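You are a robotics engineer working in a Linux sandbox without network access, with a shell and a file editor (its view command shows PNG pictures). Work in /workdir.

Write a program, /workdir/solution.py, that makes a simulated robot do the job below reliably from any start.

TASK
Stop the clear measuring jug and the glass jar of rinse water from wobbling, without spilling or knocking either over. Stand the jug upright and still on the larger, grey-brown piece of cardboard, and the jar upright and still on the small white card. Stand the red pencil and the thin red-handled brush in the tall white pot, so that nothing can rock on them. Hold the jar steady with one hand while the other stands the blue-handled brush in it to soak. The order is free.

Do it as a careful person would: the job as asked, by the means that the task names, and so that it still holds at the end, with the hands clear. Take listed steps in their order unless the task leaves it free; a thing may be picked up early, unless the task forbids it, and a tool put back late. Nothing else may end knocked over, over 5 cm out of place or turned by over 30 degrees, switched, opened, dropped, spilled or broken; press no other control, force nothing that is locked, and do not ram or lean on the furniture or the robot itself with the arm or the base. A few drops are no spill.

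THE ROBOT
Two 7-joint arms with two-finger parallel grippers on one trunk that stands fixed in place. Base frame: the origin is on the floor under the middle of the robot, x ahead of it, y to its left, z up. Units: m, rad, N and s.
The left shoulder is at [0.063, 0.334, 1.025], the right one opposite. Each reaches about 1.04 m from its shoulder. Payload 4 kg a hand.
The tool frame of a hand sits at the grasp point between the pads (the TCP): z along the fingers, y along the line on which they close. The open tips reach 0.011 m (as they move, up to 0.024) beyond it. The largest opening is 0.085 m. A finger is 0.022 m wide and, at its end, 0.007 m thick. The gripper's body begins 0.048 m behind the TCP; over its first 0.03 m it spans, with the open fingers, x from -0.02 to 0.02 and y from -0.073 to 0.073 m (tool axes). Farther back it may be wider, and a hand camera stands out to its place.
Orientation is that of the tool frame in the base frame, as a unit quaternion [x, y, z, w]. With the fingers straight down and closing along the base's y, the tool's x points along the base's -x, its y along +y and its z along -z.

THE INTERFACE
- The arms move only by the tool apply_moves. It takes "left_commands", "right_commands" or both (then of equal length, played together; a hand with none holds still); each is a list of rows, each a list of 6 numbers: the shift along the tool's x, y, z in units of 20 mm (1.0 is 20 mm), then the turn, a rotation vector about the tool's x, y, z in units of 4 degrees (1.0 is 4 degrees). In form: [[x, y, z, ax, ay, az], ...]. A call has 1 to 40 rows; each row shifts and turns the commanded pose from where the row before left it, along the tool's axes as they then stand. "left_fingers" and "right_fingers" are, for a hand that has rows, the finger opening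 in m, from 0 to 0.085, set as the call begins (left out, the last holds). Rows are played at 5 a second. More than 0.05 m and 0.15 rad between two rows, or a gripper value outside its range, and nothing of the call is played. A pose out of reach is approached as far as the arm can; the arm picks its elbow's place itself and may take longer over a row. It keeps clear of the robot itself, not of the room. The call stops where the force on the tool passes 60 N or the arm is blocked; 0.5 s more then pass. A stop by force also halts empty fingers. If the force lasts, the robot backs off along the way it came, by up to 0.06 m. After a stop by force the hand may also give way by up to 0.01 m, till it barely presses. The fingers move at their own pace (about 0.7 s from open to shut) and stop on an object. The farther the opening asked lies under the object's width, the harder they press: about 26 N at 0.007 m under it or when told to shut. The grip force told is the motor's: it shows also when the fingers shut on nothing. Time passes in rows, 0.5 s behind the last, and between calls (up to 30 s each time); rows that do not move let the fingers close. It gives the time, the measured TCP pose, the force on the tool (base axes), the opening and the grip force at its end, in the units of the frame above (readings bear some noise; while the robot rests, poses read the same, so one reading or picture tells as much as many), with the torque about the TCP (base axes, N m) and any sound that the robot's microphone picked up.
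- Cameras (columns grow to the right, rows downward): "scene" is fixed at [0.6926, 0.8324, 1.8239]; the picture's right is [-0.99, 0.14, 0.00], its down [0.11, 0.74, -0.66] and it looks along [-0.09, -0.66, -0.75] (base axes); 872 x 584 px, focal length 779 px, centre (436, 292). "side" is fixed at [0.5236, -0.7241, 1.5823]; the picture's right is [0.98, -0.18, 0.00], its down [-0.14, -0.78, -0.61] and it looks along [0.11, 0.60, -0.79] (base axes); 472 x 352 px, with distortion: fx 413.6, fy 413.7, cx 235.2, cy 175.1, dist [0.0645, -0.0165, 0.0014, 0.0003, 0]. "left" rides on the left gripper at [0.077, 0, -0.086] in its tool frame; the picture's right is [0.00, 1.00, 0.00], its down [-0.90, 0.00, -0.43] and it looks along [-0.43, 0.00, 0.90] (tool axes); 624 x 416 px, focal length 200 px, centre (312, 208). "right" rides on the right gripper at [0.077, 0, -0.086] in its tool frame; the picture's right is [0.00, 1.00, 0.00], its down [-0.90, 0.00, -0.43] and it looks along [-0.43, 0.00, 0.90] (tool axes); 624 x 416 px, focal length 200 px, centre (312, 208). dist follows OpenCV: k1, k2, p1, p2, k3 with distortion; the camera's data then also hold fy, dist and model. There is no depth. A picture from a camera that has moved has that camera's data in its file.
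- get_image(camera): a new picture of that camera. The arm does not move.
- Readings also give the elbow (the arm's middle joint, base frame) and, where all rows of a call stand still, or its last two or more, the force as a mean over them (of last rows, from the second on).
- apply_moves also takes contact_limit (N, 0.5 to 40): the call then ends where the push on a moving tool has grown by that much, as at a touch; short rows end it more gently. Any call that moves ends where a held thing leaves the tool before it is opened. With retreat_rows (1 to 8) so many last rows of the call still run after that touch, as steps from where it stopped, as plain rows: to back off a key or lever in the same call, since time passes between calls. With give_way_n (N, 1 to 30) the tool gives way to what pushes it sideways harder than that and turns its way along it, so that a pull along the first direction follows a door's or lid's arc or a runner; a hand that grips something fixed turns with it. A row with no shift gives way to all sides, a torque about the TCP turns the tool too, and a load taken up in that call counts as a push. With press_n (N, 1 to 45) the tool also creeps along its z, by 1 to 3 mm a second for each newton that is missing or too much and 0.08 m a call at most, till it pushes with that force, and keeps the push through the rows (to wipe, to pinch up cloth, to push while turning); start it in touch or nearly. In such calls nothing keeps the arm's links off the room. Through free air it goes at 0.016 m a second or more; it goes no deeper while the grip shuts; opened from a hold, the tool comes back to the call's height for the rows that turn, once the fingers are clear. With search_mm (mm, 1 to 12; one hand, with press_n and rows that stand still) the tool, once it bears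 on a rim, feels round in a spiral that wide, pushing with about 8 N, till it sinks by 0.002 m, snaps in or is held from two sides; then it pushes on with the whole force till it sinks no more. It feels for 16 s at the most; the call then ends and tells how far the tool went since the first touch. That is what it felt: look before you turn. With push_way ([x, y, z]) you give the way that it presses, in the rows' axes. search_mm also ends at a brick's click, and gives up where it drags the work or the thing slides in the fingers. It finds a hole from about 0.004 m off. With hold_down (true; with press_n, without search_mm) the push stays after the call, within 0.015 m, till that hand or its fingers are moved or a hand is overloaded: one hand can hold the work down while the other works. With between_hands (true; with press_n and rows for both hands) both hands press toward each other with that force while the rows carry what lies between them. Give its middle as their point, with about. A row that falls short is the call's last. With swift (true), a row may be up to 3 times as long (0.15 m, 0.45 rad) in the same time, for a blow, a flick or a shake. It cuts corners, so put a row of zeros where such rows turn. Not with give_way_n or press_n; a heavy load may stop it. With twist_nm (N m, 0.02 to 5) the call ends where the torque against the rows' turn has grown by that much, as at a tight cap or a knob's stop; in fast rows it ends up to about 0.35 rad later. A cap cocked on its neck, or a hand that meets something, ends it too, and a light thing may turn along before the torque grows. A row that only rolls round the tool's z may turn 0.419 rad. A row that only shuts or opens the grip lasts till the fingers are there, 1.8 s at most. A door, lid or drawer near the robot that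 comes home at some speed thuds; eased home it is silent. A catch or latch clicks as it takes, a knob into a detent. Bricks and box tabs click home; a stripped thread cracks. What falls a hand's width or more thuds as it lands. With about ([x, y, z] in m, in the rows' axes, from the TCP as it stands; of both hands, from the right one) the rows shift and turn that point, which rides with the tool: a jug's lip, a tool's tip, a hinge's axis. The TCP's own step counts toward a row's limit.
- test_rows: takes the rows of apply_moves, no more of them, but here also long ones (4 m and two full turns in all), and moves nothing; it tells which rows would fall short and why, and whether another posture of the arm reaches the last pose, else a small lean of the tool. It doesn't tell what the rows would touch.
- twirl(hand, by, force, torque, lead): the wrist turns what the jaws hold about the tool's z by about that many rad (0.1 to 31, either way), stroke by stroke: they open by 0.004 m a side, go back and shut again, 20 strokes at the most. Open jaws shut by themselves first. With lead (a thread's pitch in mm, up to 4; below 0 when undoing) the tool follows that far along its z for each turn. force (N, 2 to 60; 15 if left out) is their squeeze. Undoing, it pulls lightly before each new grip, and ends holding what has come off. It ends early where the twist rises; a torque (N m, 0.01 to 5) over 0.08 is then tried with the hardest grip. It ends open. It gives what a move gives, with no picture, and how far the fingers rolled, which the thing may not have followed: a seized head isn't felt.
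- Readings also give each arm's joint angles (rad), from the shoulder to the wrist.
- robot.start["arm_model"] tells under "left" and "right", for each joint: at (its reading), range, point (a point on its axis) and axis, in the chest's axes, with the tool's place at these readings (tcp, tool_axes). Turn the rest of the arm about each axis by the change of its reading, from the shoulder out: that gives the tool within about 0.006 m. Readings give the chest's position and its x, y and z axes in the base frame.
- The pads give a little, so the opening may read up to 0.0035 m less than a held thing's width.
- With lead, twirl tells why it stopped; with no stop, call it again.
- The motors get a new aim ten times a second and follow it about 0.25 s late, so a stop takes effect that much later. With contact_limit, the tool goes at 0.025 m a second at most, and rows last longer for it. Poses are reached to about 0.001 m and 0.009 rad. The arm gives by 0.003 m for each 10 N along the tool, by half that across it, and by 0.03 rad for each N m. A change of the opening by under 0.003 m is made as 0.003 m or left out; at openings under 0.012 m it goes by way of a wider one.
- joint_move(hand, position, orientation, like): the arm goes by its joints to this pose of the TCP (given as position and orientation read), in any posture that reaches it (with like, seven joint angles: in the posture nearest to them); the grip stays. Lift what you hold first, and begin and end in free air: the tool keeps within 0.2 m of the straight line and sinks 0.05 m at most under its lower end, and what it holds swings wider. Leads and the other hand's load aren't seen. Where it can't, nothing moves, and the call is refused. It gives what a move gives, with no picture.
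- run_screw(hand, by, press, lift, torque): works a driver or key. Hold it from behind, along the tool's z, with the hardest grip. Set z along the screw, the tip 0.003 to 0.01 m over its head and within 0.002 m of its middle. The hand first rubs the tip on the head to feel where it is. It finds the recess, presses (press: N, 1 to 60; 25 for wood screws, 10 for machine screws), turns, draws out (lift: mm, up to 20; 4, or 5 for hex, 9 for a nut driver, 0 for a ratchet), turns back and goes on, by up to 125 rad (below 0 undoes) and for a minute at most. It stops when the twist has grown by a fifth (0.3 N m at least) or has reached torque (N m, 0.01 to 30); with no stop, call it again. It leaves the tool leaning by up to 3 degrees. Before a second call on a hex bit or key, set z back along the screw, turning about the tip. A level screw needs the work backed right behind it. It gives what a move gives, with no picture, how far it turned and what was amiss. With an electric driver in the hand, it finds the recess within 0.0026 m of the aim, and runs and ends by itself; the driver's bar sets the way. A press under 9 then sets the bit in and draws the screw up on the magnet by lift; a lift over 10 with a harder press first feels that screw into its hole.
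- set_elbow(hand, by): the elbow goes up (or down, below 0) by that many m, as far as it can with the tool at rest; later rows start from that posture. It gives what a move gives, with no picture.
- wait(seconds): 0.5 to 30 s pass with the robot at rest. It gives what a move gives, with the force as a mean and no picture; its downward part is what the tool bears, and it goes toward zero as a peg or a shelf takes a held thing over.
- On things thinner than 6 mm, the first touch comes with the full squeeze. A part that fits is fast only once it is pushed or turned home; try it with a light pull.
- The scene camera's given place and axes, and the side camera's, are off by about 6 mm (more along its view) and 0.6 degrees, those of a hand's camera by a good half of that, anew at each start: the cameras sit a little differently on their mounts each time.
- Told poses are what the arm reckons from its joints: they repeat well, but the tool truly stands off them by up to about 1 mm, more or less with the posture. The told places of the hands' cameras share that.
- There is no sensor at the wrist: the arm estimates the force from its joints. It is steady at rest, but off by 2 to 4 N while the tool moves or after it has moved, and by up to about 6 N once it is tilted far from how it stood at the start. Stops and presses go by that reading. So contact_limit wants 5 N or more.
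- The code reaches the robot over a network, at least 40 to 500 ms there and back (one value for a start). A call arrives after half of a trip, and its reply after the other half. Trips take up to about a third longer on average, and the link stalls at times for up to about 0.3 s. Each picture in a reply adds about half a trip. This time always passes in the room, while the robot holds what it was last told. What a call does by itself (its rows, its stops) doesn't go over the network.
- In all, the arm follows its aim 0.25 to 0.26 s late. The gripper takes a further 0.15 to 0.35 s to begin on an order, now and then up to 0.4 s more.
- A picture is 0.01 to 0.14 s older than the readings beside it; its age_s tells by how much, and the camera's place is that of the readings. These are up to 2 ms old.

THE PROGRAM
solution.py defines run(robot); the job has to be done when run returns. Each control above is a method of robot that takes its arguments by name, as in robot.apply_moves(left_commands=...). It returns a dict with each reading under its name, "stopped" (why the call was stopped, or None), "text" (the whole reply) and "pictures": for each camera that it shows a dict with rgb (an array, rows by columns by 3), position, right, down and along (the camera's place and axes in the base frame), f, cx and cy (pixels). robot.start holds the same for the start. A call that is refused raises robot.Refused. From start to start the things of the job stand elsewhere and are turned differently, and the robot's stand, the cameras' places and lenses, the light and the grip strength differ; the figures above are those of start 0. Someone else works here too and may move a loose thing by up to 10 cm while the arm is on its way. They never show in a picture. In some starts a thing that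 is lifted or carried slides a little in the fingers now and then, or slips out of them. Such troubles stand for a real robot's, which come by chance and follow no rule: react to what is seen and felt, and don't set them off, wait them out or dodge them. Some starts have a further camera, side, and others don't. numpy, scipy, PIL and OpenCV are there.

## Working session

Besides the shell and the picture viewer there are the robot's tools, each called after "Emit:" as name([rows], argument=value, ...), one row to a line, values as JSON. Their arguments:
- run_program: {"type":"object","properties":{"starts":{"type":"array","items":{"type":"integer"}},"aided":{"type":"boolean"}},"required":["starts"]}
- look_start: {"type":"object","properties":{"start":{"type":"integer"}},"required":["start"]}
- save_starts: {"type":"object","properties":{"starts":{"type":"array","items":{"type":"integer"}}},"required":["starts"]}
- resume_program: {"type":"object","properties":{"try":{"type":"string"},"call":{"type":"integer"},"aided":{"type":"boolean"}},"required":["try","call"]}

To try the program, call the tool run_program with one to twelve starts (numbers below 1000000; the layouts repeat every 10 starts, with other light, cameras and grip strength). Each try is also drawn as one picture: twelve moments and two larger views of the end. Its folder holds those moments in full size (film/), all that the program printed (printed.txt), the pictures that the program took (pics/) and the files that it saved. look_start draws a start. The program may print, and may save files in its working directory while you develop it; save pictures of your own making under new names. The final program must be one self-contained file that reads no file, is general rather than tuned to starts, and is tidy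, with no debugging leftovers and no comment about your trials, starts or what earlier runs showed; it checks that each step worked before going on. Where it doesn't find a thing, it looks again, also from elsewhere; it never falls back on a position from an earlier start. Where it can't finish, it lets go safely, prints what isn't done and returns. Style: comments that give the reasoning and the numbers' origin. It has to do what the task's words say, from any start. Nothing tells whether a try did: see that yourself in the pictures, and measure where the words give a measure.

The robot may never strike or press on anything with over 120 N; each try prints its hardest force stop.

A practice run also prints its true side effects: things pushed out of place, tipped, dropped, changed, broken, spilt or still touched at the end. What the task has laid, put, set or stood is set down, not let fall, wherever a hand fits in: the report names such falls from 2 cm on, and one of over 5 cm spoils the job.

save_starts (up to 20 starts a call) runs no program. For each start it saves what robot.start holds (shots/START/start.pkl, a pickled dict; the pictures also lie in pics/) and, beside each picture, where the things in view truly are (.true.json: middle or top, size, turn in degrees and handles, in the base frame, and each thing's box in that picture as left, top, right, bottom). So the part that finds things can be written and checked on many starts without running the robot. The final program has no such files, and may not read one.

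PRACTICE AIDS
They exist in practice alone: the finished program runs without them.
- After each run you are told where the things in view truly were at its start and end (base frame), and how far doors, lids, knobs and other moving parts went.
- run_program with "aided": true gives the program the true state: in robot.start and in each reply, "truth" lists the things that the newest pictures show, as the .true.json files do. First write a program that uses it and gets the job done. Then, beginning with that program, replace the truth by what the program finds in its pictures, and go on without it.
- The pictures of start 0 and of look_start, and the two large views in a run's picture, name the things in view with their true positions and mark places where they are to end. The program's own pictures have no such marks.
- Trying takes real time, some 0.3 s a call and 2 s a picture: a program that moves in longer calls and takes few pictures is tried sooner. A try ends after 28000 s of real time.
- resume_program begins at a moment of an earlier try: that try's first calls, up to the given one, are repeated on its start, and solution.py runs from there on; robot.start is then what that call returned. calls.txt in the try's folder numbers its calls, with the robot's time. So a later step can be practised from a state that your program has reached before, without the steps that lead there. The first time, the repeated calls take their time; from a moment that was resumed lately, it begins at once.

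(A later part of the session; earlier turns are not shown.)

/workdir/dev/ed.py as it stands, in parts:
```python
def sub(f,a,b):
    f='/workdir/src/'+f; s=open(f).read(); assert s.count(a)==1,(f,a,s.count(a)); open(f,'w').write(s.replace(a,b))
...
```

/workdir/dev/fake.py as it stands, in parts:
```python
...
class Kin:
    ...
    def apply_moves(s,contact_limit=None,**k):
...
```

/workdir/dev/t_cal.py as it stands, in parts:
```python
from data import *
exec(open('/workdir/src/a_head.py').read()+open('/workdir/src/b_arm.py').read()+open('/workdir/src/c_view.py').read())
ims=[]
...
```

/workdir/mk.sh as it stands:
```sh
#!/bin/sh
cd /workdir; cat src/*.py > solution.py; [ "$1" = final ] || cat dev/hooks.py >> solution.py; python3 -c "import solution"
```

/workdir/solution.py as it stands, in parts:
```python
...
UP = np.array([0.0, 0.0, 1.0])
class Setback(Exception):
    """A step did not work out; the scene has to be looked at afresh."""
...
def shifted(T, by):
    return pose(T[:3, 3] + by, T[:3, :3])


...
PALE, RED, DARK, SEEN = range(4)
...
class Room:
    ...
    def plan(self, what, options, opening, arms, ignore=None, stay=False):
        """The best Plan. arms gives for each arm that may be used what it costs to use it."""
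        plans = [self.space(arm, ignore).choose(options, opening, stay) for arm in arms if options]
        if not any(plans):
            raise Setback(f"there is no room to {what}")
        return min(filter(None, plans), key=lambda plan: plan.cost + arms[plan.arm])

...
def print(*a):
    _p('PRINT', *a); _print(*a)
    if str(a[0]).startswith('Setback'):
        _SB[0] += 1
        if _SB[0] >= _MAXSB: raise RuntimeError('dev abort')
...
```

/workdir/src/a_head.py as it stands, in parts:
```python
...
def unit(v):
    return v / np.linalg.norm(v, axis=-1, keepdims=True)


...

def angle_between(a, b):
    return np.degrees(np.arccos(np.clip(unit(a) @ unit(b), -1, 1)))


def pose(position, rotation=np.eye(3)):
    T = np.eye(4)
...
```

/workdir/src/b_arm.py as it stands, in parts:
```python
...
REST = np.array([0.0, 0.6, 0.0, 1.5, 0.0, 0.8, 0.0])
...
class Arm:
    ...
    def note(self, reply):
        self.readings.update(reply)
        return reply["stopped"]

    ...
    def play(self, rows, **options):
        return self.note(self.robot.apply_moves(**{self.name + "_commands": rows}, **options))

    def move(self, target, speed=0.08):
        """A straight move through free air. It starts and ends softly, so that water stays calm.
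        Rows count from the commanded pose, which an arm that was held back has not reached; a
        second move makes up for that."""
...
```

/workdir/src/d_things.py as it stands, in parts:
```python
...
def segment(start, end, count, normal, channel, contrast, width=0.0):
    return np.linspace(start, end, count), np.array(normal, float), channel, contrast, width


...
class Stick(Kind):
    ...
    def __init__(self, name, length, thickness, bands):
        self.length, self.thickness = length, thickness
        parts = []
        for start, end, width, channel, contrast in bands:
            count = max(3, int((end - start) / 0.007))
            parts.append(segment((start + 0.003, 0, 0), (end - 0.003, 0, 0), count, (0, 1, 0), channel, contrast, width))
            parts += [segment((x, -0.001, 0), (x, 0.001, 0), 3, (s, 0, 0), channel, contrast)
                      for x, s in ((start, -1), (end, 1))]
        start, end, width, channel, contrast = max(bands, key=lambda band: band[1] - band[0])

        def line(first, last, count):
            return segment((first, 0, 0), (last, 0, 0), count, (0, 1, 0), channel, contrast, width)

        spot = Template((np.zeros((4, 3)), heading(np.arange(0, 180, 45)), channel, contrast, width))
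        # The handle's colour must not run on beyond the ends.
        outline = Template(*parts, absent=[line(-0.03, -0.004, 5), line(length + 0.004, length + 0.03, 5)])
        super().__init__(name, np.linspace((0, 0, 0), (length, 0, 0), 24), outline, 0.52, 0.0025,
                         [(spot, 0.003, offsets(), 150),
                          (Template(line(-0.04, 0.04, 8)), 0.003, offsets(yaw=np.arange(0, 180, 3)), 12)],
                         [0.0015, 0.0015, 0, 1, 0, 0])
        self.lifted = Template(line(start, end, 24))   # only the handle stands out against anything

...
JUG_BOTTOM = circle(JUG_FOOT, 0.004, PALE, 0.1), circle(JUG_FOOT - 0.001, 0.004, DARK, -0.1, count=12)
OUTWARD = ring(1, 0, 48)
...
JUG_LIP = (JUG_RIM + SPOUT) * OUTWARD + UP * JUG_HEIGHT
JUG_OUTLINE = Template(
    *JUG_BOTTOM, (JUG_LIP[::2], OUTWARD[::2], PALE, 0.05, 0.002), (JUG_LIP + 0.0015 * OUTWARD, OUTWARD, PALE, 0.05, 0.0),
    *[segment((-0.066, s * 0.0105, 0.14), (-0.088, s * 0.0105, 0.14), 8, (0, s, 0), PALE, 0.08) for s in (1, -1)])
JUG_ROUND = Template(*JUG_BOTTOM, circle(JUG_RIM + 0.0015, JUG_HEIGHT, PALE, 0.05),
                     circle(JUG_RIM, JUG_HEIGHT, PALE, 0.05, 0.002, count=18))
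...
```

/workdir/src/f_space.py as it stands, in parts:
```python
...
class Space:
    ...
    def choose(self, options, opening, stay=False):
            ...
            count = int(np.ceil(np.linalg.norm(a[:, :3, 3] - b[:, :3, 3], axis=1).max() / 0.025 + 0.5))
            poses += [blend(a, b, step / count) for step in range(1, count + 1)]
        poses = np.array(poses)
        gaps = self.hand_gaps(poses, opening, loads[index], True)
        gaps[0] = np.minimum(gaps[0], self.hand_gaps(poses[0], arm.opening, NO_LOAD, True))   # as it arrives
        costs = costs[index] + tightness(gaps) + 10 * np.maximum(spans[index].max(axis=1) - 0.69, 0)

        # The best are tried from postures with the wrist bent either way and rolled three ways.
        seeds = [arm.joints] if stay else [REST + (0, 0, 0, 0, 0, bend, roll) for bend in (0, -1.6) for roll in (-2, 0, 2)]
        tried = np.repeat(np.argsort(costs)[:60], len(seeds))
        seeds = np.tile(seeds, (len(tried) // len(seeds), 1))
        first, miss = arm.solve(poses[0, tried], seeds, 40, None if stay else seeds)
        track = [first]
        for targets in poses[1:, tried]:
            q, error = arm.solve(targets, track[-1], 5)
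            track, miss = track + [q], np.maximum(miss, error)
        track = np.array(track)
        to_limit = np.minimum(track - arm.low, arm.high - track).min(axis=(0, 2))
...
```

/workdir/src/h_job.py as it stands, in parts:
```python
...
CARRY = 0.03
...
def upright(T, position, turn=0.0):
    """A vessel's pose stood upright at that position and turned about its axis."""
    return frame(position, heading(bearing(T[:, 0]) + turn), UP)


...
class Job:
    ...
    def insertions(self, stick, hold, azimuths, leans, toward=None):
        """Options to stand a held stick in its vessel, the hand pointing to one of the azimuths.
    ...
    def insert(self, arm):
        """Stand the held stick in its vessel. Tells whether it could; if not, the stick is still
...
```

```bash
cd /workdir; cat src/h_job.py
```

```text
# ---------------------------------------------------------------- the job

# Vessels travel this low: one that slides 2 cm in the fingers still clears the sticks, and
# one that slips out lands upright.
CARRY = 0.03
JAR_GRIP = 0.056        # over the jar's foot: as low as leaves the palm 5 mm clear of the lip
STICK_OPENING = 0.026   # leaves 9 mm on either side of a stick
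MOVED = 0.015           # a thing seen farther than this from where it was has been moved

# Where a stick is pinched, from its lower end, best first. The fingers have to stay above the
# pot's rim, or above the camera of the hand that holds the jar.
PINCHES = {BLUE_BRUSH: (0.205, 0.19, 0.22, 0.175), PENCIL: (0.143, 0.149, 0.137), THIN_BRUSH: (0.143, 0.149, 0.137)}
# What the opening reads on each thing: its width, less up to 3.5 mm that the pads give.
WIDTHS = {JUG: (0.001, 0.009), JAR: (0.052, 0.068), **{stick: (0.0008, 0.012) for stick in HOMES}}

# How a stick goes into its vessel: the Plan of its arm, and for the other arm the options to
# look on and the Plan to steady the vessel, if any.
Insertion = namedtuple("Insertion", "cost plan looks steady")


def approach(tool):
    """The direction from which a hand comes to a grasp: between straight above, which leaves
    the things alone, and along the fingers, which keeps them in the camera's view."""
    return unit(UP - tool[:3, 2])


def upright(T, position, turn=0.0):
    """A vessel's pose stood upright at that position and turned about its axis."""
    return frame(position, heading(bearing(T[:, 0]) + turn), UP)


def jug_grips():
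    """(cost, tool pose in the jug's frame): a pinch of the wall that fills the pads, away from
    spout and handle."""
    slope, depth = (JUG_RIM - JUG_FOOT) / JUG_HEIGHT, 0.016
    for angle, side, turn in itertools.product(range(60, 136, 15), (1, -1), (90, -90)):
        out = heading(side * angle)
        pinch = out * (JUG_RIM - 0.001 - depth * slope) + UP * (JUG_HEIGHT - depth)
        yield abs(angle - 90) / 300, frame(pinch, heading(side * angle + turn), -UP - slope * out)


def jar_grips(azimuths, pitches):
    """(cost, tool pose in the jar's frame): round the jar. The first pitch is liked best."""
    for azimuth, pitch in itertools.product(azimuths, pitches):
        yield abs(pitch - pitches[0]) / 200, aimed(UP * JAR_GRIP, azimuth, pitch)


class Job:
    def __init__(self, robot):
        self.room = Room(robot)

    # -- taking and letting go

    def close_in(self, arm, kind, grasp, way, stations):
        """From the first station on, come nearer to a grasp along the way and look again at
        each station. Gives the corrected grasp, or None if the thing has been moved."""
        room = self.room
        grip = np.linalg.inv(room.poses[kind]) @ grasp
        for distance in stations:
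            if distance != stations[0] and arm.feel(shifted(grasp, distance * way)):
                raise Setback(f"something is in the way to the {kind.name}")
            if not room.spot(kind, [room.look(arm)]):
                raise Setback(f"the {kind.name} is not where it was")
            planned, grasp = grasp, room.poses[kind] @ grip
            shift, turn = gap(planned, grasp)
            if shift > MOVED or turn > 0.2:
                arm.move(shifted(planned, stations[0] * way))
                return None
        return grasp

    def reach_for(self, kind, options, opening, stations, arms):
        """Bring a hand to the last station before the best grasp. Gives the arm and the grasp."""
        room = self.room
        for _ in range(4):
            plan = room.reach(f"take the {kind.name}", list(options()), opening, arms, kind)
            room.go(room.other(plan.arm), PARKED)
            grasp = self.close_in(plan.arm, kind, plan.path[1], approach(plan.path[1]), stations)
            if grasp is not None:
                return plan.arm, grasp
        raise Setback(f"the {kind.name} keeps being moved")

    def grip(self, arm, kind):
        if not WIDTHS[kind][0] < arm.fingers(0) < WIDTHS[kind][1]:
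            raise Setback(f"the {arm.name} hand has missed the {kind.name}")
        arm.held, arm.hold = kind, np.linalg.inv(arm.pose) @ self.room.poses[kind]
        self.room.forget(kind)

    def holds(self, arm):
        return WIDTHS[arm.held][0] < arm.opening < WIDTHS[arm.held][1]

    def check_grip(self, arm):
        if not self.holds(arm):
            raise Setback(f"the {arm.held.name} has slipped out")

    def leave(self, arm):
        """Note what the hand had as resting on the table below it."""
        kind, T = arm.held, arm.pose @ arm.hold
        height = self.room.table + (kind.thickness / 2 if kind in HOMES else 0)
        self.room.put(kind, np.array([*T[:2, 3], height, bearing(T[:, 0]) * (kind is not JAR), 0, 0]))
        arm.held = None

    def set_down(self, arm, opening):
        """Lower what the hand holds until it touches the table, let go and draw back."""
        height = transform(arm.pose @ arm.hold, arm.held.body)[:, 2].min() - self.room.table
        if not arm.feel(shifted(arm.pose, -UP * (height + 0.025)), 0.008):
            raise Setback(f"the {arm.held.name} has not touched down")
        self.leave(arm)
        self.withdraw(arm, opening)

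    def withdraw(self, arm, opening):
        arm.fingers(opening)
        arm.move(shifted(arm.pose, 0.12 * approach(arm.pose)))
        arm.fingers(OPEN)

    # -- the jug and the jar

    def on_base(self, vessel):
        """Upright, with its middle within 1 cm of the card's long axis and 2 cm of its middle."""
        room, base = self.room, BASES[vessel]
        if vessel not in room.places or base not in room.places:
            return False
        along, across = np.abs(np.linalg.inv(room.poses[base]) @ room.poses[vessel][:, 3])[:2]
        return along < 0.02 and across < 0.01 and np.hypot(*room.places[vessel][4:]) < 3.5

    def sticks_in(self, vessel):
        return [stick for stick, home in HOMES.items() if home is vessel and self.room.is_home(stick)]

    def move_vessel(self, vessel):
        room, base = self.room, BASES[vessel]
        # At the last station the fingertips are about 1 cm above the rim.
        opening, stations = (0.04, (0.11, 0.045)) if vessel is JUG else (OPEN, (0.14, 0.06))
        for stick in HOMES:
            if stick in room.places and cKDTree(room.points(stick)).query(room.middle(base))[0] < vessel.foot + 0.008:
                self.lay_down(self.pick(stick, dict.fromkeys(room.arms, 0)))
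                room.park()

        def options():
            start = room.poses[vessel]
            for cost, grip in jug_grips() if vessel is JUG else jar_grips(range(0, 360, 10), (60, 75, 45, 35, 25)):
                for turn in range(-45, 46, 15):
                    here, there = start @ grip, upright(start, room.middle(base), turn) @ grip
                    above, beyond = (shifted(T, stations[0] * approach(T)) for T in (here, there))
                    yield Option(cost + abs(turn) / 300, [above, here, above, beyond, there])

        arm, grasp = self.reach_for(vessel, options, opening, stations, dict.fromkeys(room.arms, 0))
        if opening < OPEN:
            arm.fingers(opening)
        if arm.feel(grasp):
            raise Setback(f"the hand has met the {vessel.name} too early")
        self.grip(arm, vessel)
        for stick in self.sticks_in(vessel):   # rides along, and is looked for again later
            room.forget(stick)
        start, first_hold = arm.pose @ arm.hold, arm.hold
        self.bring(arm, upright(start, np.r_[start[:2, 3], room.table + CARRY]), first_hold, 0.02)
        for _ in range(3):
            goal = room.middle(base)
            for T in self.carrying_way(arm, goal, opening):
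                view = self.bring(arm, T, first_hold, 0.06)
            # If the vessel hides the card, that has not been moved far.
            if not room.spot(base, [view]) or np.linalg.norm(room.middle(base) - goal) < MOVED:
                break
        self.set_down(arm, opening)
        self.confirm(vessel, arm)

    def bring(self, arm, T, first_hold, speed):
        """Bring the held vessel to a pose, and make up for it if it is seen to slide on the way.
        Changes under 8 mm and 6 degrees are within the camera's error. Gives the last view."""
        for _ in range(3):
            arm.move(T @ np.linalg.inv(arm.hold), speed)
            self.check_grip(arm)
            view = self.room.look(arm)
            hold, score = arm.held.in_hand(view.unmasked(), arm.pose, arm.hold)
            shift, turn = gap(*(H @ pose(arm.held.body.mean(axis=0)) for H in (hold, arm.hold)))
            if score < 0.7 * arm.held.sure or (shift < 0.008 and turn < 0.1):
                return view
            arm.hold, speed = hold, 0.02
            if abs(hold[2, 3] - first_hold[2, 3]) > 0.022:
                break
        raise Setback(f"the {arm.held.name} slides through the fingers")

    def carrying_way(self, arm, goal, opening):
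        """Poses of the held vessel, at most 0.15 m apart, that take it low over the table to above
        the goal: round whatever stands between, and over it only if there is no other way."""
        start, grip = arm.pose @ arm.hold, np.linalg.inv(arm.hold)
        here, load, options = start[:3, 3], load_points(arm.held, arm.hold), []
        across = heading(bearing(goal - here) + 90)
        for turn, aside, share, height in itertools.product(
                range(-45, 46, 15), np.arange(-4, 5) * 0.03, (0.2, 0.5, 0.8), (CARRY, 0.13)):
            via = here + share * (goal - here) + aside * across
            stops = (here, CARRY, 0), (here, height, 0), (via, height, share), (goal, height, 1), (goal, CARRY, 1), (goal, 0, 1)
            path = [upright(start, np.r_[point[:2], self.room.table + z], part * turn) @ grip for point, z, part in stops]
            path.append(shifted(path[-1], 0.12 * approach(path[-1])))
            options.append(Option(abs(turn) / 300 + abs(aside) + 3 * (height > CARRY), path, load))
        path = [T @ arm.hold for T in self.room.plan(f"carry the {arm.held.name}", options, opening, {arm: 0}, stay=True).path]
        legs = [(a, b, int(np.ceil(gap(a, b)[0] / 0.15))) for a, b in zip(path, path[1:5])]
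        return [blend(a, b, step / count) for a, b, count in legs for step in range(1, count + 1)]

    # -- the sticks

    def pick(self, stick, arms):
        """Pinch a lying stick from straight above and lift it. Gives the arm. The camera is to
        be on the side of the upper end; any other pinch is a makeshift to get it into the open."""
        room, hover = self.room, 0.065
        pinches = [(0.1 * rank, along, 1) for rank, along in enumerate(PINCHES[stick])]
        pinches += [(2 + 5 * abs(along - stick.length / 2), along, side)
                    for along in np.arange(0.03, stick.length - 0.025, 0.015) for side in (1, -1)]

        def options():
            T = room.poses[stick]
            for cost, along, side in pinches:
                point = np.r_[(T[:3, 3] + along * T[:3, 0])[:2], room.table + finger_reach(STICK_OPENING)]
                grasp = frame(point, side * T[:3, 0], -UP)
                yield Option(cost, [shifted(grasp, hover * UP), grasp])

        arm, grasp = self.reach_for(stick, options, STICK_OPENING, (hover,), arms)
        arm.fingers(STICK_OPENING)
        # The table's height is seen to 2 mm, but a stick needs it to 1 mm: the tips feel for it.
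        if (arm.feel(shifted(grasp, 0.011 * UP)) or not arm.feel(shifted(grasp, -0.012 * UP), 0.006)
                or arm.pose[2, 3] > grasp[2, 3] + 0.006):
            raise Setback(f"the fingers have not found the table beside the {stick.name}")
        arm.move(shifted(arm.pose, 0.001 * UP))
        self.grip(arm, stick)
        arm.hold = frame(arm.hold[:3, 3] * (1, 0, 1), arm.hold[:3, 0] * (1, 0, 0), UP)   # the pads centre and align it
        arm.move(shifted(arm.pose, hover * UP), 0.04)
        self.check_grip(arm)
        return arm

    def lay_down(self, arm):
        """Lay the stick in the hand on an open spot of the table."""
        room, stick = self.room, arm.held
        things = np.vstack([room.points(kind) for kind in room.poses])[:, :2]
        taken, between = cKDTree(np.vstack([things, room.clutter[:, :2]])), Delaunay(things)
        grip, load, options = np.linalg.inv(arm.hold), load_points(stick, arm.hold), []
        spots = plane(room.table + stick.thickness / 2, 0.03).reshape(-1, 3)
        for point, yaw in itertools.product(spots, range(0, 360, 30)):
            T = frame(point, heading(yaw), -UP)
            line = transform(T, stick.body)[:, :2]
            free = taken.query(line)[0]
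            # What lies between things that stand on the table is table too.
            if free.min() > 0.02 and (between.find_simplex(line) >= 0).all():
                cost = 20 * max(0, 0.1 - free[-8:].min()) + 10 * max(0, 0.05 - free.min())
                cost += np.dot(gap(arm.pose, T @ grip), (1, 0.1))
                options.append(Option(cost, [shifted(T @ grip, 0.07 * UP), T @ grip], load))
        plan = room.reach(f"lay the {stick.name} down", options, STICK_OPENING, {arm: 0})
        arm.move(shifted(plan.path[1], 0.02 * UP))
        self.set_down(arm, STICK_OPENING)

    def insertions(self, stick, hold, azimuths, leans, toward=None):
        """Options to stand a held stick in its vessel, the hand pointing to one of the azimuths.
        The stick leans towards that bearing, or else away from the hand, about as it will rest.
        Its end comes over the mouth, through it and to the floor; the hand draws back. Going in
        beside the middle passes a stick that stands there."""
        centre, mouth = self.room.poses[HOMES[stick]][:3, 3], MOUTHS[HOMES[stick]]
        grip, load, options = np.linalg.inv(hold), load_points(stick, hold), []
        for azimuth, lean, aside in itertools.product(azimuths, leans, (0, -0.011, 0.011)):
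            way = heading(azimuth if toward is None else toward)
            axis = unit(UP + np.tan(np.radians(lean)) * way)
            T = frame(centre + aside * np.cross(UP, way), axis, np.cross(heading(azimuth + 90), axis))
            foot = UP * mouth.floor - way * np.tan(np.radians(lean)) * (mouth.height - mouth.floor) / 2
            path = [shifted(T, by) @ grip for by in (UP * mouth.height + 0.045 * axis, UP * mouth.height - 0.015 * axis, foot)]
            options.append(Option(abs(lean - leans[0]) / 100 + 5 * abs(aside), path + [backed(path[-1], 0.06)], load))
        return options

    def ways_in(self, arm, stick, hold):
        """Groups of options for the stick, each with the other arm's Plan to steady the vessel and
        the postures that this takes. Only the jar is steadied: the hand comes in low, best from
        the side of its own shoulder, and the brush leans away from it."""
        if HOMES[stick] is POT:
            for azimuth in range(0, 360, 30):
                yield self.insertions(stick, hold, (azimuth, azimuth + 15), (8, 0, 14)), None, []
            return
        helper, jar = self.room.other(arm), self.room.poses[JAR]
        round_jar = self.room.space(helper, JAR, [])
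        for off in range(-75, 76, 15):
            azimuth = bearing(jar[:3, 3] - helper.points[1]) + off
            steady = round_jar.choose([Option(cost + abs(off) / 200, [backed(jar @ grip, 0.11), jar @ grip])
                                       for cost, grip in jar_grips([azimuth], (25, 33, 41, 50))], OPEN)
            if steady:
                gripping = helper.solve(steady.path[1][None], steady.posture[None], 30)[0][0]
                yield self.insertions(stick, hold, range(0, 360, 15), (22, 15), azimuth), steady, [steady.posture, gripping]

    def plan_insertion(self, arm, stick, hold):
        """The best Insertion for this arm, or None if there is no room. The other hand has to see
        both the vessel and, about square to the pads, how the stick has swivelled in them."""
        room, found = self.room, []
        between = room.poses[HOMES[stick]][:3, 3] + UP * (MOUTHS[HOMES[stick]].height + 0.06)
        for options, steady, postures in self.ways_in(arm, stick, hold):
            if plan := room.space(arm, None, postures).choose(options, STICK_OPENING):
                looks = looks_at(between, (35, 50), lambda way: 2 * (1 - abs(way @ plan.path[0][:3, 1])) ** 2)
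                if look := room.space(room.other(arm), None, [plan.posture]).choose(looks, OPEN):
                    found.append(Insertion(plan.cost + look.cost + (steady.cost if steady else 0), plan, looks, steady))
        return min(found, key=lambda insertion: insertion.cost, default=None)

    def insert(self, arm):
        """Stand the held stick in its vessel. Tells whether it could; if not, the stick is still
        in the hand, above the vessel, and more is known for the next try."""
        room, helper, stick, vessel = self.room, self.room.other(arm), arm.held, HOMES[arm.held]
        room.go(helper, PARKED)
        insertion = self.plan_insertion(arm, stick, arm.hold)
        if not insertion:
            raise Setback(f"there is no room to stand the {stick.name} in the {vessel.name}")
        _, plan, looks, steady = insertion
        centre = room.poses[vessel][:3, 3]
        way = [shifted(T @ arm.hold, -centre) for T in plan.path[:3]]   # of the stick, from the vessel's foot
        room.travel(arm, plan.posture)

        view = room.look_from(helper, looks)
        self.check_grip(arm)
        hold, score = stick.in_hand(view, arm.pose, arm.hold)
        if score < 0.4 or not room.spot(vessel, [view]):
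            raise Setback(f"the {stick.name} and the {vessel.name} are not both seen")
        if vessel is JAR and not self.on_base(JAR):
            raise Setback("the jar is off its card")
        arm.hold = hold
        shift, turn = gap(shifted(way[2], room.poses[vessel][:3, 3]) @ np.linalg.inv(hold), plan.path[2])
        if shift > MOVED or turn > 0.12:
            return False
        if not steady:
            return self.lower(arm, way)

        room.travel(helper, steady.posture)
        grasp = shifted(steady.path[1], room.poses[JAR][:3, 3] - centre)
        grasp = self.close_in(helper, JAR, grasp, -grasp[:3, 2], (0.11, 0.065))
        if grasp is None:
            return False
        try:
            if helper.feel(grasp) or not WIDTHS[JAR][0] < helper.fingers(0) < WIDTHS[JAR][1]:
                raise Setback(f"the {helper.name} hand has missed the jar")
            return self.lower(arm, way)
        finally:
            helper.fingers(OPEN)
            helper.move(backed(helper.pose, 0.11))

    def lower(self, arm, way):
        """Lower the stick until it touches the vessel's floor, and let go. Tells whether it went
        in. It may have slid down by 3.5 cm, all that stands above the pads; at an earlier touch
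        it is drawn out again, and so it is if the pot has been moved meanwhile."""
        room, stick, vessel = self.room, arm.held, HOMES[arm.held]
        target = room.poses[vessel]
        above, inside, down = (shifted(T, target[:3, 3]) @ np.linalg.inv(arm.hold) for T in way)
        arm.move(above)
        touched = arm.feel(inside) or arm.feel(blend(down, inside, 0.035 / gap(down, inside)[0]))
        if vessel is POT:
            room.spot(POT, [room.look(room.other(arm))])
        if touched or gap(target, room.poses[vessel])[0] > MOVED:
            self.check_grip(arm)
            arm.move(above, 0.04)
            return False
        arm.feel(shifted(down, -0.012 * UP), 0.01)
        room.poses[stick], arm.held = arm.pose @ arm.hold, None
        arm.fingers(STICK_OPENING)
        arm.move(backed(arm.pose, 0.06), 0.05)
        return True

    def stand(self, stick):
        room, vessel = self.room, HOMES[stick]
        usual_hold = pose([-PINCHES[stick][0], 0, 0.021])   # at the tips, which shut 24 mm beyond the TCP
        plans = {arm: self.plan_insertion(arm, stick, usual_hold) for arm in room.arms}
        if not any(plans.values()):
            raise Setback(f"there is no room to stand the {stick.name} in the {vessel.name}")
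        arms = {arm: plan.cost if plan else 10 for arm, plan in plans.items()}
        arm = self.pick(stick, arms)
        if not plans[arm] or arm.hold[0, 0] < 0 or -arm.hold[0, 3] < min(PINCHES[stick]) - 0.003:
            self.lay_down(arm)
            room.park()
            arm = self.pick(stick, arms)
        if not any(self.insert(arm) for _ in range(4)):
            raise Setback(f"the {stick.name} does not go into the {vessel.name}")
        arm.fingers(OPEN)
        self.confirm(vessel)

    # -- the whole

    def confirm(self, vessel, arm=None):
        """See that a vessel stands where it should, with the sticks that were put into it."""
        room, sticks = self.room, self.sticks_in(vessel)

        def in_order(views):
            return (room.spot(vessel, views) and all([room.spot_at_home(stick, views) for stick in sticks])
                    and (vessel not in BASES or (room.spot(BASES[vessel], views) and self.on_base(vessel))))

        if not room.inspect(vessel, in_order, arm):
            raise Setback(f"the {vessel.name} is not seen as it was left")

    def done(self, kind):
        return self.on_base(kind) if kind in BASES else self.room.is_home(kind)

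    def ready(self, kind):
        """Whether the thing and its goal have been found, and no vessel is to come off it first."""
        first = {PENCIL: JUG, THIN_BRUSH: JAR, BLUE_BRUSH: JAR}.get(kind)
        return kind in self.room.places and GOALS[kind] in self.room.places and (first is None or self.done(first))

    def free_hand(self, arm):
        """After a setback: put down safely what the hand holds, and get it clear."""
        if arm.held and not self.holds(arm):
            self.leave(arm)
        if arm.held in HOMES:
            self.lay_down(arm)
        elif arm.held:
            self.set_down(arm, min(OPEN, arm.opening + 0.03))
        elif arm.pose[2, 3] < self.room.table + 0.18:
            with contextlib.suppress(Setback):
                self.withdraw(arm, min(OPEN, max(STICK_OPENING, arm.opening + 0.02)))
        arm.fingers(OPEN)
        self.room.go(arm, PARKED)

    def free_hands(self):
        """Each hand gets a second try, as the other may have been in its way."""
        arms = sorted(self.room.arms, key=lambda arm: arm.held is not None)
        for arm in arms + arms:
            try:
                if arm.held or gap(arm.pose, station_pose(arm, PARKED))[0] > 0.01:
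                    self.free_hand(arm)
            except Setback as setback:
                print(f"While freeing the {arm.name} hand: {setback}.")

    def work(self):
        """Do what is left, the step that has failed least first, and then look it all over.
        After any setback everything is looked for afresh."""
        room, failures = self.room, dict.fromkeys(GOALS, 0)
        for _ in range(10):
            kind = None
            try:
                room.survey()
                while todo := [k for k in GOALS if self.ready(k) and not self.done(k) and failures[k] < 5]:
                    kind = min(todo, key=failures.get)
                    (self.move_vessel if kind in BASES else self.stand)(kind)
                    room.park()
                kind = None
                if all(map(self.done, GOALS)):
                    for vessel in (JUG, POT, JAR):
                        self.confirm(vessel)
                    room.park()
                    return
            except Setback as setback:
                print(f"Setback: {setback}.")
                if kind:
                    failures[kind] += 1
                self.free_hands()


def run(robot):
    job = Job(robot)
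    job.work()
    for kind, goal in GOALS.items():
        if not job.done(kind):
            print(f"Not done: the {kind.name} is not seen standing {'on' if kind in BASES else 'in'} the {goal.name}.")
```

```bash
cd /workdir; grep -h best_pose runs/013_*/dev.txt | cut -c1-160 | head -90; cat dev/hooks.py
```

```text
[33] best_pose jug [12] 0.39 [-0.0, 0.0, 1.0] z 0.78 err [-1.1, -0.7] tilt 0
[35] best_pose jug [13] 0.39 [-0.0, -0.01, 1.0] z 0.781 err [-0.7, 0.2] tilt 1
[37] best_pose jug [14] 0.34 [0.01, -0.02, 1.0] z 0.779 err [-0.7, 0.8] tilt 1
[57] best_pose jar [19] 0.70 [0.05, 0.02, 1.0] z 0.779 err [-2.7, -2.0] tilt 0
[59] best_pose jar [20] 0.74 [0.05, 0.02, 1.0] z 0.779 err [-2.8, -1.5] tilt 0
[61] best_pose jar [21] 0.75 [0.02, 0.01, 1.0] z 0.779 err [-1.0, -2.0] tilt 1
[86] best_pose thin brush [25] 0.79 [0.0, 0.0, 1.0] z 0.92 err [0.2, -0.1, -0.3] tilt 90
[106] best_pose thin brush [27, 28] 0.60 [0.11, 0.19, 0.97] z 0.756 err [-3.0, -1.2, 1.6] tilt 102
[120] best_pose pencil [30] 0.77 [-0.0, 0.0, 1.0] z 0.919 err [1.6, -0.7, -0.1] tilt 90
[140] best_pose thin brush [32, 33] 0.60 [0.1, 0.2, 0.98] z 0.756 err [-1.9, -1.6, 1.6] tilt 102
[140] best_pose pencil [32, 33] 0.71 [-0.17, -0.07, 0.98] z 0.756 err [1.8, 6.8, 1.0] tilt 101
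[156] best_pose blue brush [35] 0.67 [0.34, 0.15, 0.93] z 0.876 err [1.0, -0.9, 1.7] tilt 88
[179] best_pose blue brush [38, 39] 0.82 [0.38, 0.32, 0.87] z 0.755 err [2.5, 1.8, 0.3] tilt 93
[194] best_pose thin brush [42, 43] 0.57 [0.14, 0.18, 0.98] z 0.756 err [-3.9, -0.4, 1.6] tilt 102
[194] best_pose pencil [42, 43] 0.70 [-0.18, -0.08, 0.98] z 0.756 err [2.1, 7.5, 0.9] tilt 101
[199] best_pose blue brush [44, 45] 0.82 [0.38, 0.3, 0.88] z 0.755 err [2.5, 2.2, 1.3] tilt 93
[32] best_pose jug [12] 0.37 [-0.0, -0.0, 1.0] z 0.776 err [-0.5, 0.1] tilt 1
[34] best_pose jug [13] 0.36 [0.0, -0.01, 1.0] z 0.777 err [-1.1, 2.1] tilt 1
[36] best_pose jug [14] 0.35 [0.0, 0.02, 1.0] z 0.776 err [-1.2, 0.8] tilt 1
[56] best_pose jar [19] 0.71 [0.04, 0.01, 1.0] z 0.778 err [-2.6, 0.1] tilt 0
[58] best_pose jar [20] 0.69 [0.07, 0.03, 1.0] z 0.78 err [-4.3, -1.0] tilt 0
[60] best_pose jar [21] 0.73 [0.04, 0.01, 1.0] z 0.779 err [-3.2, 0.2] tilt 0
[62] best_pose jar [22] 0.70 [0.03, 0.01, 1.0] z 0.782 err [-0.7, -0.4] tilt 1
[87] best_pose thin brush [26] 0.87 [0.0, 0.0, 1.0] z 0.921 err [0.0, 1.4, -2.7] tilt 90
[109] best_pose thin brush [28, 29] 0.41 [-0.24, 0.16, 0.96] z 0.757 err [2.7, 0.9, 1.3] tilt 82
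[125] best_pose pencil [31] 0.83 [-0.0, -0.01, 1.0] z 0.92 err [-0.0, -0.2, 0.3] tilt 90
[146] best_pose thin brush [33, 34] 0.38 [-0.18, 0.33, 0.93] z 0.757 err [1.1, -5.6, -1.5] tilt 82
[146] best_pose pencil [33, 34] 0.38 [0.03, -0.12, 0.99] z 0.757 err [-30.0, 19.7, 1.2] tilt 90
[151] best_pose thin brush [33, 34, 35] 0.43 [-0.18, 0.3, 0.94] z 0.757 err [0.8, -4.1, -0.4] tilt 82
[151] best_pose pencil [33, 34, 35] 0.76 [0.27, -0.26, 0.93] z 0.757 err [-5.2, 0.7, -4.3] tilt 90
[170] best_pose blue brush [37] 0.69 [0.15, 0.21, 0.97] z 0.88 err [-0.4, 1.0, 1.8] tilt 96
[194] best_pose blue brush [40, 41] 0.81 [0.05, 0.52, 0.85] z 0.756 err [1.6, 2.1, 1.0] tilt 120
[212] best_pose thin brush [44, 45] 0.39 [-0.19, 0.34, 0.92] z 0.757 err [1.6, -6.5, -2.1] tilt 82
[212] best_pose pencil [44, 45] 0.42 [0.04, -0.05, 1.0] z 0.757 err [-30.1, 17.1, 1.7] tilt 90
[217] best_pose thin brush [44, 45, 46] 0.45 [-0.02, 0.34, 0.94] z 0.757 err [-5.2, -5.9, -0.1] tilt 82
[217] best_pose pencil [44, 45, 46] 0.75 [0.16, -0.17, 0.97] z 0.757 err [0.0, -4.2, -0.6] tilt 90
[224] best_pose blue brush [47, 48] 0.80 [0.05, 0.5, 0.87] z 0.756 err [2.0, 2.1, 2.6] tilt 120
[39] best_pose jug [15] 0.28 [-0.0, 0.0, 1.0] z 0.78 err [-0.1, -1.5] tilt 0
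[41] best_pose jug [16] 0.36 [-0.0, 0.01, 1.0] z 0.782 err [2.5, -1.0] tilt 0
[43] best_pose jug [17] 0.29 [-0.0, -0.02, 1.0] z 0.78 err [0.2, 2.2] tilt 0
[45] best_pose jug [18] 0.30 [0.0, 0.02, 1.0] z 0.777 err [0.9, -1.8] tilt 0
[47] best_pose jug [19] 0.26 [0.01, 0.03, 1.0] z 0.777 err [0.8, -2.1] tilt 0
[68] best_pose jar [24] 0.73 [0.06, -0.01, 1.0] z 0.779 err [-3.1, 1.2] tilt 0
[70] best_pose jar [25] 0.73 [0.05, -0.01, 1.0] z 0.777 err [-2.9, 0.9] tilt 1
[72] best_pose jar [26] 0.62 [-0.02, 0.0, 1.0] z 0.771 err [-0.8, 1.0] tilt 5
[74] best_pose jar [27] 0.67 [-0.01, -0.0, 1.0] z 0.78 err [-1.7, 0.3] tilt 4
[76] best_pose jar [28] 0.69 [-0.0, 0.0, 1.0] z 0.78 err [-1.5, -0.0] tilt 4
[101] best_pose thin brush [32] 0.75 [0.0, -0.0, 1.0] z 0.923 err [-0.3, 0.8, 1.7] tilt 90
[122] best_pose thin brush [34, 35] 0.55 [0.09, 0.18, 0.98] z 0.756 err [-3.2, 1.5, 0.5] tilt 101
[140] best_pose pencil [37] 0.82 [0.01, 0.0, 1.0] z 0.919 err [0.6, 0.5, -1.9] tilt 91
[161] best_pose thin brush [39, 40] 0.45 [0.11, 0.24, 0.97] z 0.756 err [-4.5, 1.4, 0.1] tilt 104
[161] best_pose pencil [39, 40] 0.80 [-0.05, -0.05, 1.0] z 0.756 err [-0.5, 16.9, 1.7] tilt 90
[179] best_pose blue brush [42] 0.69 [0.37, 0.06, 0.93] z 0.877 err [0.7, 0.7, 4.9] tilt 73
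[204] best_pose blue brush [45, 46] 0.82 [0.51, 0.03, 0.86] z 0.755 err [3.2, 0.6, -0.7] tilt 62
[222] best_pose thin brush [49, 50] 0.50 [0.11, 0.24, 0.96] z 0.756 err [-3.9, 1.1, -0.0] tilt 104
[222] best_pose pencil [49, 50] 0.79 [-0.04, -0.05, 1.0] z 0.756 err [-0.6, 16.8, 1.7] tilt 90
[229] best_pose blue brush [51, 52] 0.82 [0.51, 0.02, 0.86] z 0.755 err [3.0, 0.8, -0.7] tilt 62
[31] best_pose jug [12] 0.36 [-0.0, -0.0, 1.0] z 0.777 err [0.0, -0.1] tilt 1
[33] best_pose jug [13] 0.35 [0.0, -0.01, 1.0] z 0.779 err [0.2, 0.8] tilt 1
[35] best_pose jug [14] 0.38 [0.0, -0.01, 1.0] z 0.778 err [0.2, 0.7] tilt 1
[37] best_pose jug [15] 0.28 [-0.01, -0.03, 1.0] z 0.778 err [0.3, 1.7] tilt 1
[57] best_pose jar [20] 0.73 [-0.03, 0.01, 1.0] z 0.779 err [2.8, -0.9] tilt 0
[59] best_pose jar [21] 0.74 [-0.02, 0.0, 1.0] z 0.781 err [-0.7, 0.1] tilt 0
[61] best_pose jar [22] 0.75 [-0.04, 0.01, 1.0] z 0.779 err [1.6, -0.9] tilt 0
[63] best_pose jar [23] 0.76 [-0.01, 0.0, 1.0] z 0.781 err [0.0, -0.5] tilt 0
[89] best_pose thin brush [27] 0.83 [0.0, 0.01, 1.0] z 0.92 err [0.3, -0.2, -1.6] tilt 90
[106] best_pose thin brush [29, 30] 0.44 [-0.02, -0.24, 0.97] z 0.756 err [-3.6, 2.2, 1.1] tilt 101
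[122] best_pose pencil [32] 0.81 [0.0, 0.0, 1.0] z 0.92 err [-1.7, 0.6, -0.7] tilt 90
[140] best_pose thin brush [34, 35] 0.51 [-0.01, -0.24, 0.97] z 0.756 err [-3.8, 2.0, 1.0] tilt 101
[140] best_pose pencil [34, 35] 0.66 [0.0, -0.04, 1.0] z 0.756 err [5.1, 11.5, 1.2] tilt 90
[154] best_pose blue brush [37] 0.69 [0.24, 0.1, 0.97] z 0.878 err [-0.6, 1.6, 3.5] tilt 80
[177] best_pose blue brush [40, 41] 0.81 [0.46, 0.13, 0.88] z 0.755 err [1.0, 1.0, 2.3] tilt 59
[191] best_pose thin brush [44, 45] 0.46 [-0.01, -0.24, 0.97] z 0.756 err [-3.8, 2.2, 1.1] tilt 101
[191] best_pose pencil [44, 45] 0.66 [-0.01, -0.05, 1.0] z 0.756 err [5.7, 11.9, 1.2] tilt 90
[197] best_pose blue brush [46, 47] 0.81 [0.49, 0.13, 0.86] z 0.755 err [1.2, 0.8, 0.2] tilt 59
[31] best_pose jug [12] 0.34 [-0.0, -0.03, 1.0] z 0.777 err [-0.8, 2.3] tilt 1
[33] best_pose jug [13] 0.32 [-0.0, -0.01, 1.0] z 0.778 err [1.3, -0.2] tilt 1
[35] best_pose jug [14] 0.37 [0.01, 0.01, 1.0] z 0.781 err [2.7, -0.8] tilt 0
[37] best_pose jug [15] 0.34 [-0.0, 0.0, 1.0] z 0.78 err [2.7, -1.2] tilt 0
[39] best_pose jug [16] 0.27 [0.0, 0.03, 1.0] z 0.779 err [1.1, -2.4] tilt 0
[59] best_pose jar [21] 0.72 [0.06, 0.02, 1.0] z 0.779 err [-4.4, -1.9] tilt 0
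[61] best_pose jar [22] 0.77 [0.06, 0.02, 1.0] z 0.78 err [-4.4, -1.1] tilt 0
[63] best_pose jar [23] 0.79 [0.02, 0.01, 1.0] z 0.779 err [-3.1, -1.0] tilt 0
[87] best_pose thin brush [27] 0.79 [0.0, 0.0, 1.0] z 0.92 err [0.1, -1.9, -1.1] tilt 90
[108] best_pose thin brush [29, 30] 0.61 [0.11, -0.22, 0.97] z 0.757 err [-3.3, 0.4, 1.2] tilt 80
[126] best_pose pencil [32] 0.80 [-0.07, -0.13, 0.99] z 0.92 err [-0.3, -1.7, -0.3] tilt 82
[147] best_pose thin brush [34, 35] 0.30 [0.07, -0.02, 1.0] z 0.757 err [-2.5, -5.9, 3.9] tilt 80
[147] best_pose pencil [34, 35] 0.79 [-0.05, -0.27, 0.96] z 0.757 err [6.5, -1.3, 1.4] tilt 75
[151] best_pose thin brush [34, 35, 36] 0.79 [0.17, -0.31, 0.93] z 0.757 err [-5.2, 4.7, -2.2] tilt 80
[151] best_pose pencil [34, 35, 36] 0.84 [-0.09, -0.11, 0.99] z 0.757 err [7.5, -7.5, 3.7] tilt 75


# ======== development hooks ========
import pickle, time, traceback
_run = run
_LOG = []; _T0 = time.time(); _TR = {}; _ALL = {}; _WAS = {}
_NM = {'measuring jug':JUG,'cardboard test panel':CARDBOARD,'white name card':CARD,'rinse jar':JAR,'brush pot':POT,'pencil':PENCIL,'round paint brush':THIN_BRUSH,'flat paint brush':BLUE_BRUSH}
_OUT = open('dev.txt', 'w')
_N = [0]
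def _p(*a):
    _OUT.write(f"[{_N[0]}] " + ' '.join(str(x) for x in a) + '\n'); _OUT.flush()
_print = print
_SB = [0]; _MAXSB = 3
def print(*a):
    _p('PRINT', *a); _print(*a)
    if str(a[0]).startswith('Setback'):
        _SB[0] += 1
        if _SB[0] >= _MAXSB: raise RuntimeError('dev abort')
def _j(v): return ','.join(f'{x:.0f}' for x in v)
def _held(rep, h):
    for a in (_R[0].arms if _R else []):
        t = _TR.get(a.held)
        if a.name == h and t:
            T = pose(rep[h + '_position'], Rotation.from_quat(rep[h + '_orientation']).as_matrix())
            return ['HELD', np.round(transform(np.linalg.inv(T), np.array([t['centre']]))[0] * 1000).astype(int).tolist(), t.get('tilt'), t.get('foot_top_z', [0])[0]]
    return []
class _Rob:
    def __init__(s, r): s.r = r; s.start = r.start; s.Refused = r.Refused; s.take(r.start)
    def take(s, rep):
        for t in rep.get('truth') or []:
            k = _NM.get(t['name']); old = _ALL.get(t['name']); _ALL[t['name']] = t
            if k: _TR[k] = t
            held = _R and any(a.held is k for a in _R[0].arms) and k
            if old and not held and not _WAS.get(t['name']) and np.linalg.norm(np.subtract(old['centre'], t['centre'])) > 0.006:
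                _p('MOVED', t['name'], old['centre'], t['centre'], old.get('yaw'), t.get('yaw'))
            _WAS[t['name']] = held
    def __getattr__(s, n):
        f = getattr(s.r, n)
        def g(**k):
            _N[0] += 1
            rep = f(**k); s.take(rep)
            h = k.get('hand') or k.get('camera') or ('left' if 'left_commands' in k else 'right')
            if n != 'get_image' and n != 'test_rows':
                _p(n[:5], h[0], f"t={rep['time_s']:.0f}", 'lim' if 'contact_limit' in k else '', _j(np.array(rep[h + '_position']) * 1000), 'F', _j(rep[h + '_contact_force']),
                   'w', rep[h + '_width'], *(['q', _j(np.array(rep[h + '_joint angles']) * 10)] if n[0] == 'j' else []), (rep['stopped'] or '').replace('the force on the tool changed by as much as was asked', 'TOUCH'), *[f'{kk}={v}' for kk, v in rep.items() if 'sound' in kk or 'hear' in kk], *_held(rep, h))
            return rep
        return g
_view = Room.view
def _v(self, arm, picture):
    v = _view(self, arm, picture); v.idx = len(_LOG)
    _LOG.append(dict(pic=picture, hand=arm.name, tool=arm.pose, balls=v.balls, truth={k.name: t for k, t in _TR.items()}, call=_N[0],
                     poses={k.name: T for k, T in self.poses.items()}, places={k.name: T for k, T in self.places.items()},
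                     held={a.name: (a.held.name, a.hold, a.pose) for a in self.arms if a.held}))
    _p('view', v.idx, arm.name)
    return v
Room.view = _v
def _err(k, T):
    t = _TR.get(k)
    if t is None: return ''
    c = transform(T, np.array([[k.length / 2, 0, 0] if isinstance(k, Stick) else [-0.015, 0, .0725] if k is JUG else [0, 0, 0]]))[0]
    return f"err {np.round((c - t['centre'])[:3 if isinstance(k, Stick) else 2] * 1000, 1).tolist()} tilt {t.get('tilt')}"
_search = Kind.search
def _s(self, views, table, area=AREA):
    r = _search(self, views, table, area)
    if self is not GLASS:
        far = [sc for p, sc in r if np.linalg.norm(p[:2] - r[0][0][:2]) > .04]
        _p('search', self.name, [v.idx for v in views], f"{r[0][1]:.2f}/{max(far, default=0):.2f}")
    return r
Kind.search = _s
_spot = Room.spot
def _sp(self, kind, views, *a, **k):
    r = _spot(self, kind, views, *a, **k)
    _p('spot', kind.name, r, *((np.round(self.places[kind], 3).tolist(), _err(kind, self.poses[kind])) if r else ()))
    return r
Room.spot = _sp
_bp = Kind.best_pose
def _a(self, t, views, *a, **k):
    r = _bp(self, t, views, *a, **k); _p('best_pose', self.name, [v.idx for v in views], f'{r[1]:.2f}', np.round(r[0][:3, 0 if self in HOMES else 2], 2).tolist(), 'z', round(r[0][2, 3], 3), _err(self, r[0])); return r
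Kind.best_pose = _a
_ref = Kind.refine
def _rf(self, views, place):
    r = _ref(self, views, place)
    import sys
    if sys._getframe(1).f_code.co_name == 'lower': _p('potcheck', f'{r[1]:.2f}', np.round((r[0] - place)[:2] * 1000))
    return r
Kind.refine = _rf
_choose = Space.choose
def _c(self, options, *a, **k):
    t = time.process_time(); r = _choose(self, options, *a, **k)
    if r and self.arm.held is None and len(options) < 10 or not r and len(options) < 200 and len(options) != 96: return r
    _p('choose', self.arm.name, len(options), f'{time.process_time() - t:.1f}s', r and (float(round(r.cost, 2)), 'az', round(bearing(r.path[-1][:3, 2] + r.path[-1][:3, 0])), 'pitch', round(np.degrees(np.arcsin(-np.clip(r.path[-1][2, 2], -1, 1)))), np.round(r.posture, 1).tolist()))
    return r
Space.choose = _c
_init = Room.__init__
_R = []
def _i(self, robot): _init(self, robot); _R.append(self)
Room.__init__ = _i
def run(robot):
    try: _run(_Rob(robot))
    except Exception: print(traceback.format_exc()[-700:])
    finally:
        r = _R[0]; _p('real', round(time.time() - _T0), 'cpu', round(time.process_time()))
        pickle.dump(dict(log=_LOG, mounts=r.mounts, table=r.table, clutter=r.clutter, start={k: v for k, v in robot.start.items() if k != 'pictures'}), open('log.pkl', 'wb'))
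```

```bash
cd /workdir; awk 'length>120{print FILENAME": "FNR": "length}' src/*.py; python3 -m pyflakes solution.py 2>&1 | head; ls runs/013_start32 runs/013_start32/film | head -40
```

```text
src/d_things.py: 125: 121
src/d_things.py: 211: 121
src/f_space.py: 63: 123
src/h_job.py: 192: 128
src/h_job.py: 193: 122
src/h_job.py: 196: 127
src/h_job.py: 262: 127
src/h_job.py: 282: 124
python3.13: No module named pyflakes
runs/013_start32:
calls.txt
dev.txt
film
film.png
log.pkl
pics
printed.txt
solution.py

runs/013_start32/film:
00_0s.png
01_27s.png
02_73s.png
03_98s.png
04_129s.png
05_167s.png
06_203s.png
07_260s.png
08_327s.png
09_411s.png
10_481s.png
11_581s.png
```

```bash
cd /workdir; cat dev/ed.py; python3 - <<'E'
import sys; sys.path.insert(0,'dev')
from ed import sub
sub('d_things.py','''            parts.append(segment((start + 0.003, 0, 0), (end - 0.003, 0, 0), count, (0, 1, 0), channel, contrast, width))
''','''            first, last = (start + 0.003, 0, 0), (end - 0.003, 0, 0)
            parts.append(segment(first, last, count, (0, 1, 0), channel, contrast, width))
''')
sub('d_things.py','''    *JUG_BOTTOM, (JUG_LIP[::2], OUTWARD[::2], PALE, 0.05, 0.002), (JUG_LIP + 0.0015 * OUTWARD, OUTWARD, PALE, 0.05, 0.0),
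''','''    *JUG_BOTTOM, (JUG_LIP[::2], OUTWARD[::2], PALE, 0.05, 0.002),
    (JUG_LIP + 0.0015 * OUTWARD, OUTWARD, PALE, 0.05, 0.0),
''')
sub('f_space.py','''        seeds = [arm.joints] if stay else [REST + (0, 0, 0, 0, 0, bend, roll) for bend in (0, -1.6) for roll in (-2, 0, 2)]
''','''        wrists = [REST + (0, 0, 0, 0, 0, bend, roll) for bend in (0, -1.6) for roll in (-2, 0, 2)]
        seeds = [arm.joints] if stay else wrists
''')
sub('h_job.py','''            stops = (here, CARRY, 0), (here, height, 0), (via, height, share), (goal, height, 1), (goal, CARRY, 1), (goal, 0, 1)
            path = [upright(start, np.r_[point[:2], self.room.table + z], part * turn) @ grip for point, z, part in stops]
''','''            stops = [(here, CARRY, 0), (here, height, 0), (via, height, share),
                     (goal, height, 1), (goal, CARRY, 1), (goal, 0, 1)]
            path = [upright(start, np.r_[point[:2], self.room.table + z], part * turn) @ grip
                    for point, z, part in stops]
''')
sub('h_job.py','''        path = [T @ arm.hold for T in self.room.plan(f"carry the {arm.held.name}", options, opening, {arm: 0}, stay=True).path]
''','''        plan = self.room.plan(f"carry the {arm.held.name}", options, opening, {arm: 0}, stay=True)
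        path = [T @ arm.hold for T in plan.path]
''')
sub('h_job.py','''            path = [shifted(T, by) @ grip for by in (UP * mouth.height + 0.045 * axis, UP * mouth.height - 0.015 * axis, foot)]
''','''            rim = UP * mouth.height
            path = [shifted(T, by) @ grip for by in (rim + 0.045 * axis, rim - 0.015 * axis, foot)]
''')
sub('h_job.py','''                yield self.insertions(stick, hold, range(0, 360, 15), (22, 15), azimuth), steady, [steady.posture, gripping]
''','''                options = self.insertions(stick, hold, range(0, 360, 15), (22, 15), azimuth)
                yield options, steady, [steady.posture, gripping]
''')
sub('b_arm.py','''        return self.note(self.robot.apply_moves(**{self.name + "_commands": rows}, **options))
''','''        try:
            return self.note(self.robot.apply_moves(**{self.name + "_commands": rows}, **options))
        except self.robot.Refused as refusal:
            raise Setback(f"the {self.name} arm refuses a move: {refusal}") from None
''')
E
awk 'length>120{print FILENAME": "FNR": "length}' src/*.py; ./mk.sh final; grep -c "dev" solution.py; grep -n "open(\|truth\|pickle" solution.py; python3 - <<'E'
import ast,re
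s=open('/workdir/solution.py').read()
t=ast.parse(s)
names=set()
for n in ast.walk(t):
    if isinstance(n,(ast.FunctionDef,ast.ClassDef)): names.add(n.name)
    if isinstance(n,ast.Name) and isinstance(n.ctx,ast.Store): names.add(n.id)
    if isinstance(n,ast.alias): names.add((n.asname or n.name).split('.')[0])
    if isinstance(n,ast.Attribute) and isinstance(n.ctx,ast.Store): names.add(n.attr)
print([n for n in names if len(re.findall(r'\b'+n+r'\b',s))<2])
E
```

```text
def sub(f,a,b):
    f='/workdir/src/'+f; s=open(f).read(); assert s.count(a)==1,(f,a,s.count(a)); open(f,'w').write(s.replace(a,b))
def between(f,a,b,new):
    f='/workdir/src/'+f; s=open(f).read(); i=s.index(a); j=s.index(b,i); open(f,'w').write(s[:i]+new+s[j:])
0
['angle_between', '__dict__']
```

```bash
cd /workdir; grep -ln angle_between dev/*.py; python3 - <<'E'
import sys; sys.path.insert(0,'dev')
from ed import sub
sub('a_head.py','''def angle_between(a, b):
    return np.degrees(np.arccos(np.clip(unit(a) @ unit(b), -1, 1)))


''','')
E
./mk.sh; cd dev; timeout 500 python3 fake.py 0 4 2>&1 | tail -8; cd ..; ./mk.sh final; tail -8 solution.py; md5sum solution.py
```

```text
dev/t_hand.py
dev/t_hold2.py
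0 None OK 469s cpu13 
4 None OK 486s cpu15 


def run(robot):
    job = Job(robot)
    job.work()
    for kind, goal in GOALS.items():
        if not job.done(kind):
            print(f"Not done: the {kind.name} is not seen standing {'on' if kind in BASES else 'in'} the {goal.name}.")
8b3b9a0ddd98c536c6b24123a59bf3ff  solution.py
```

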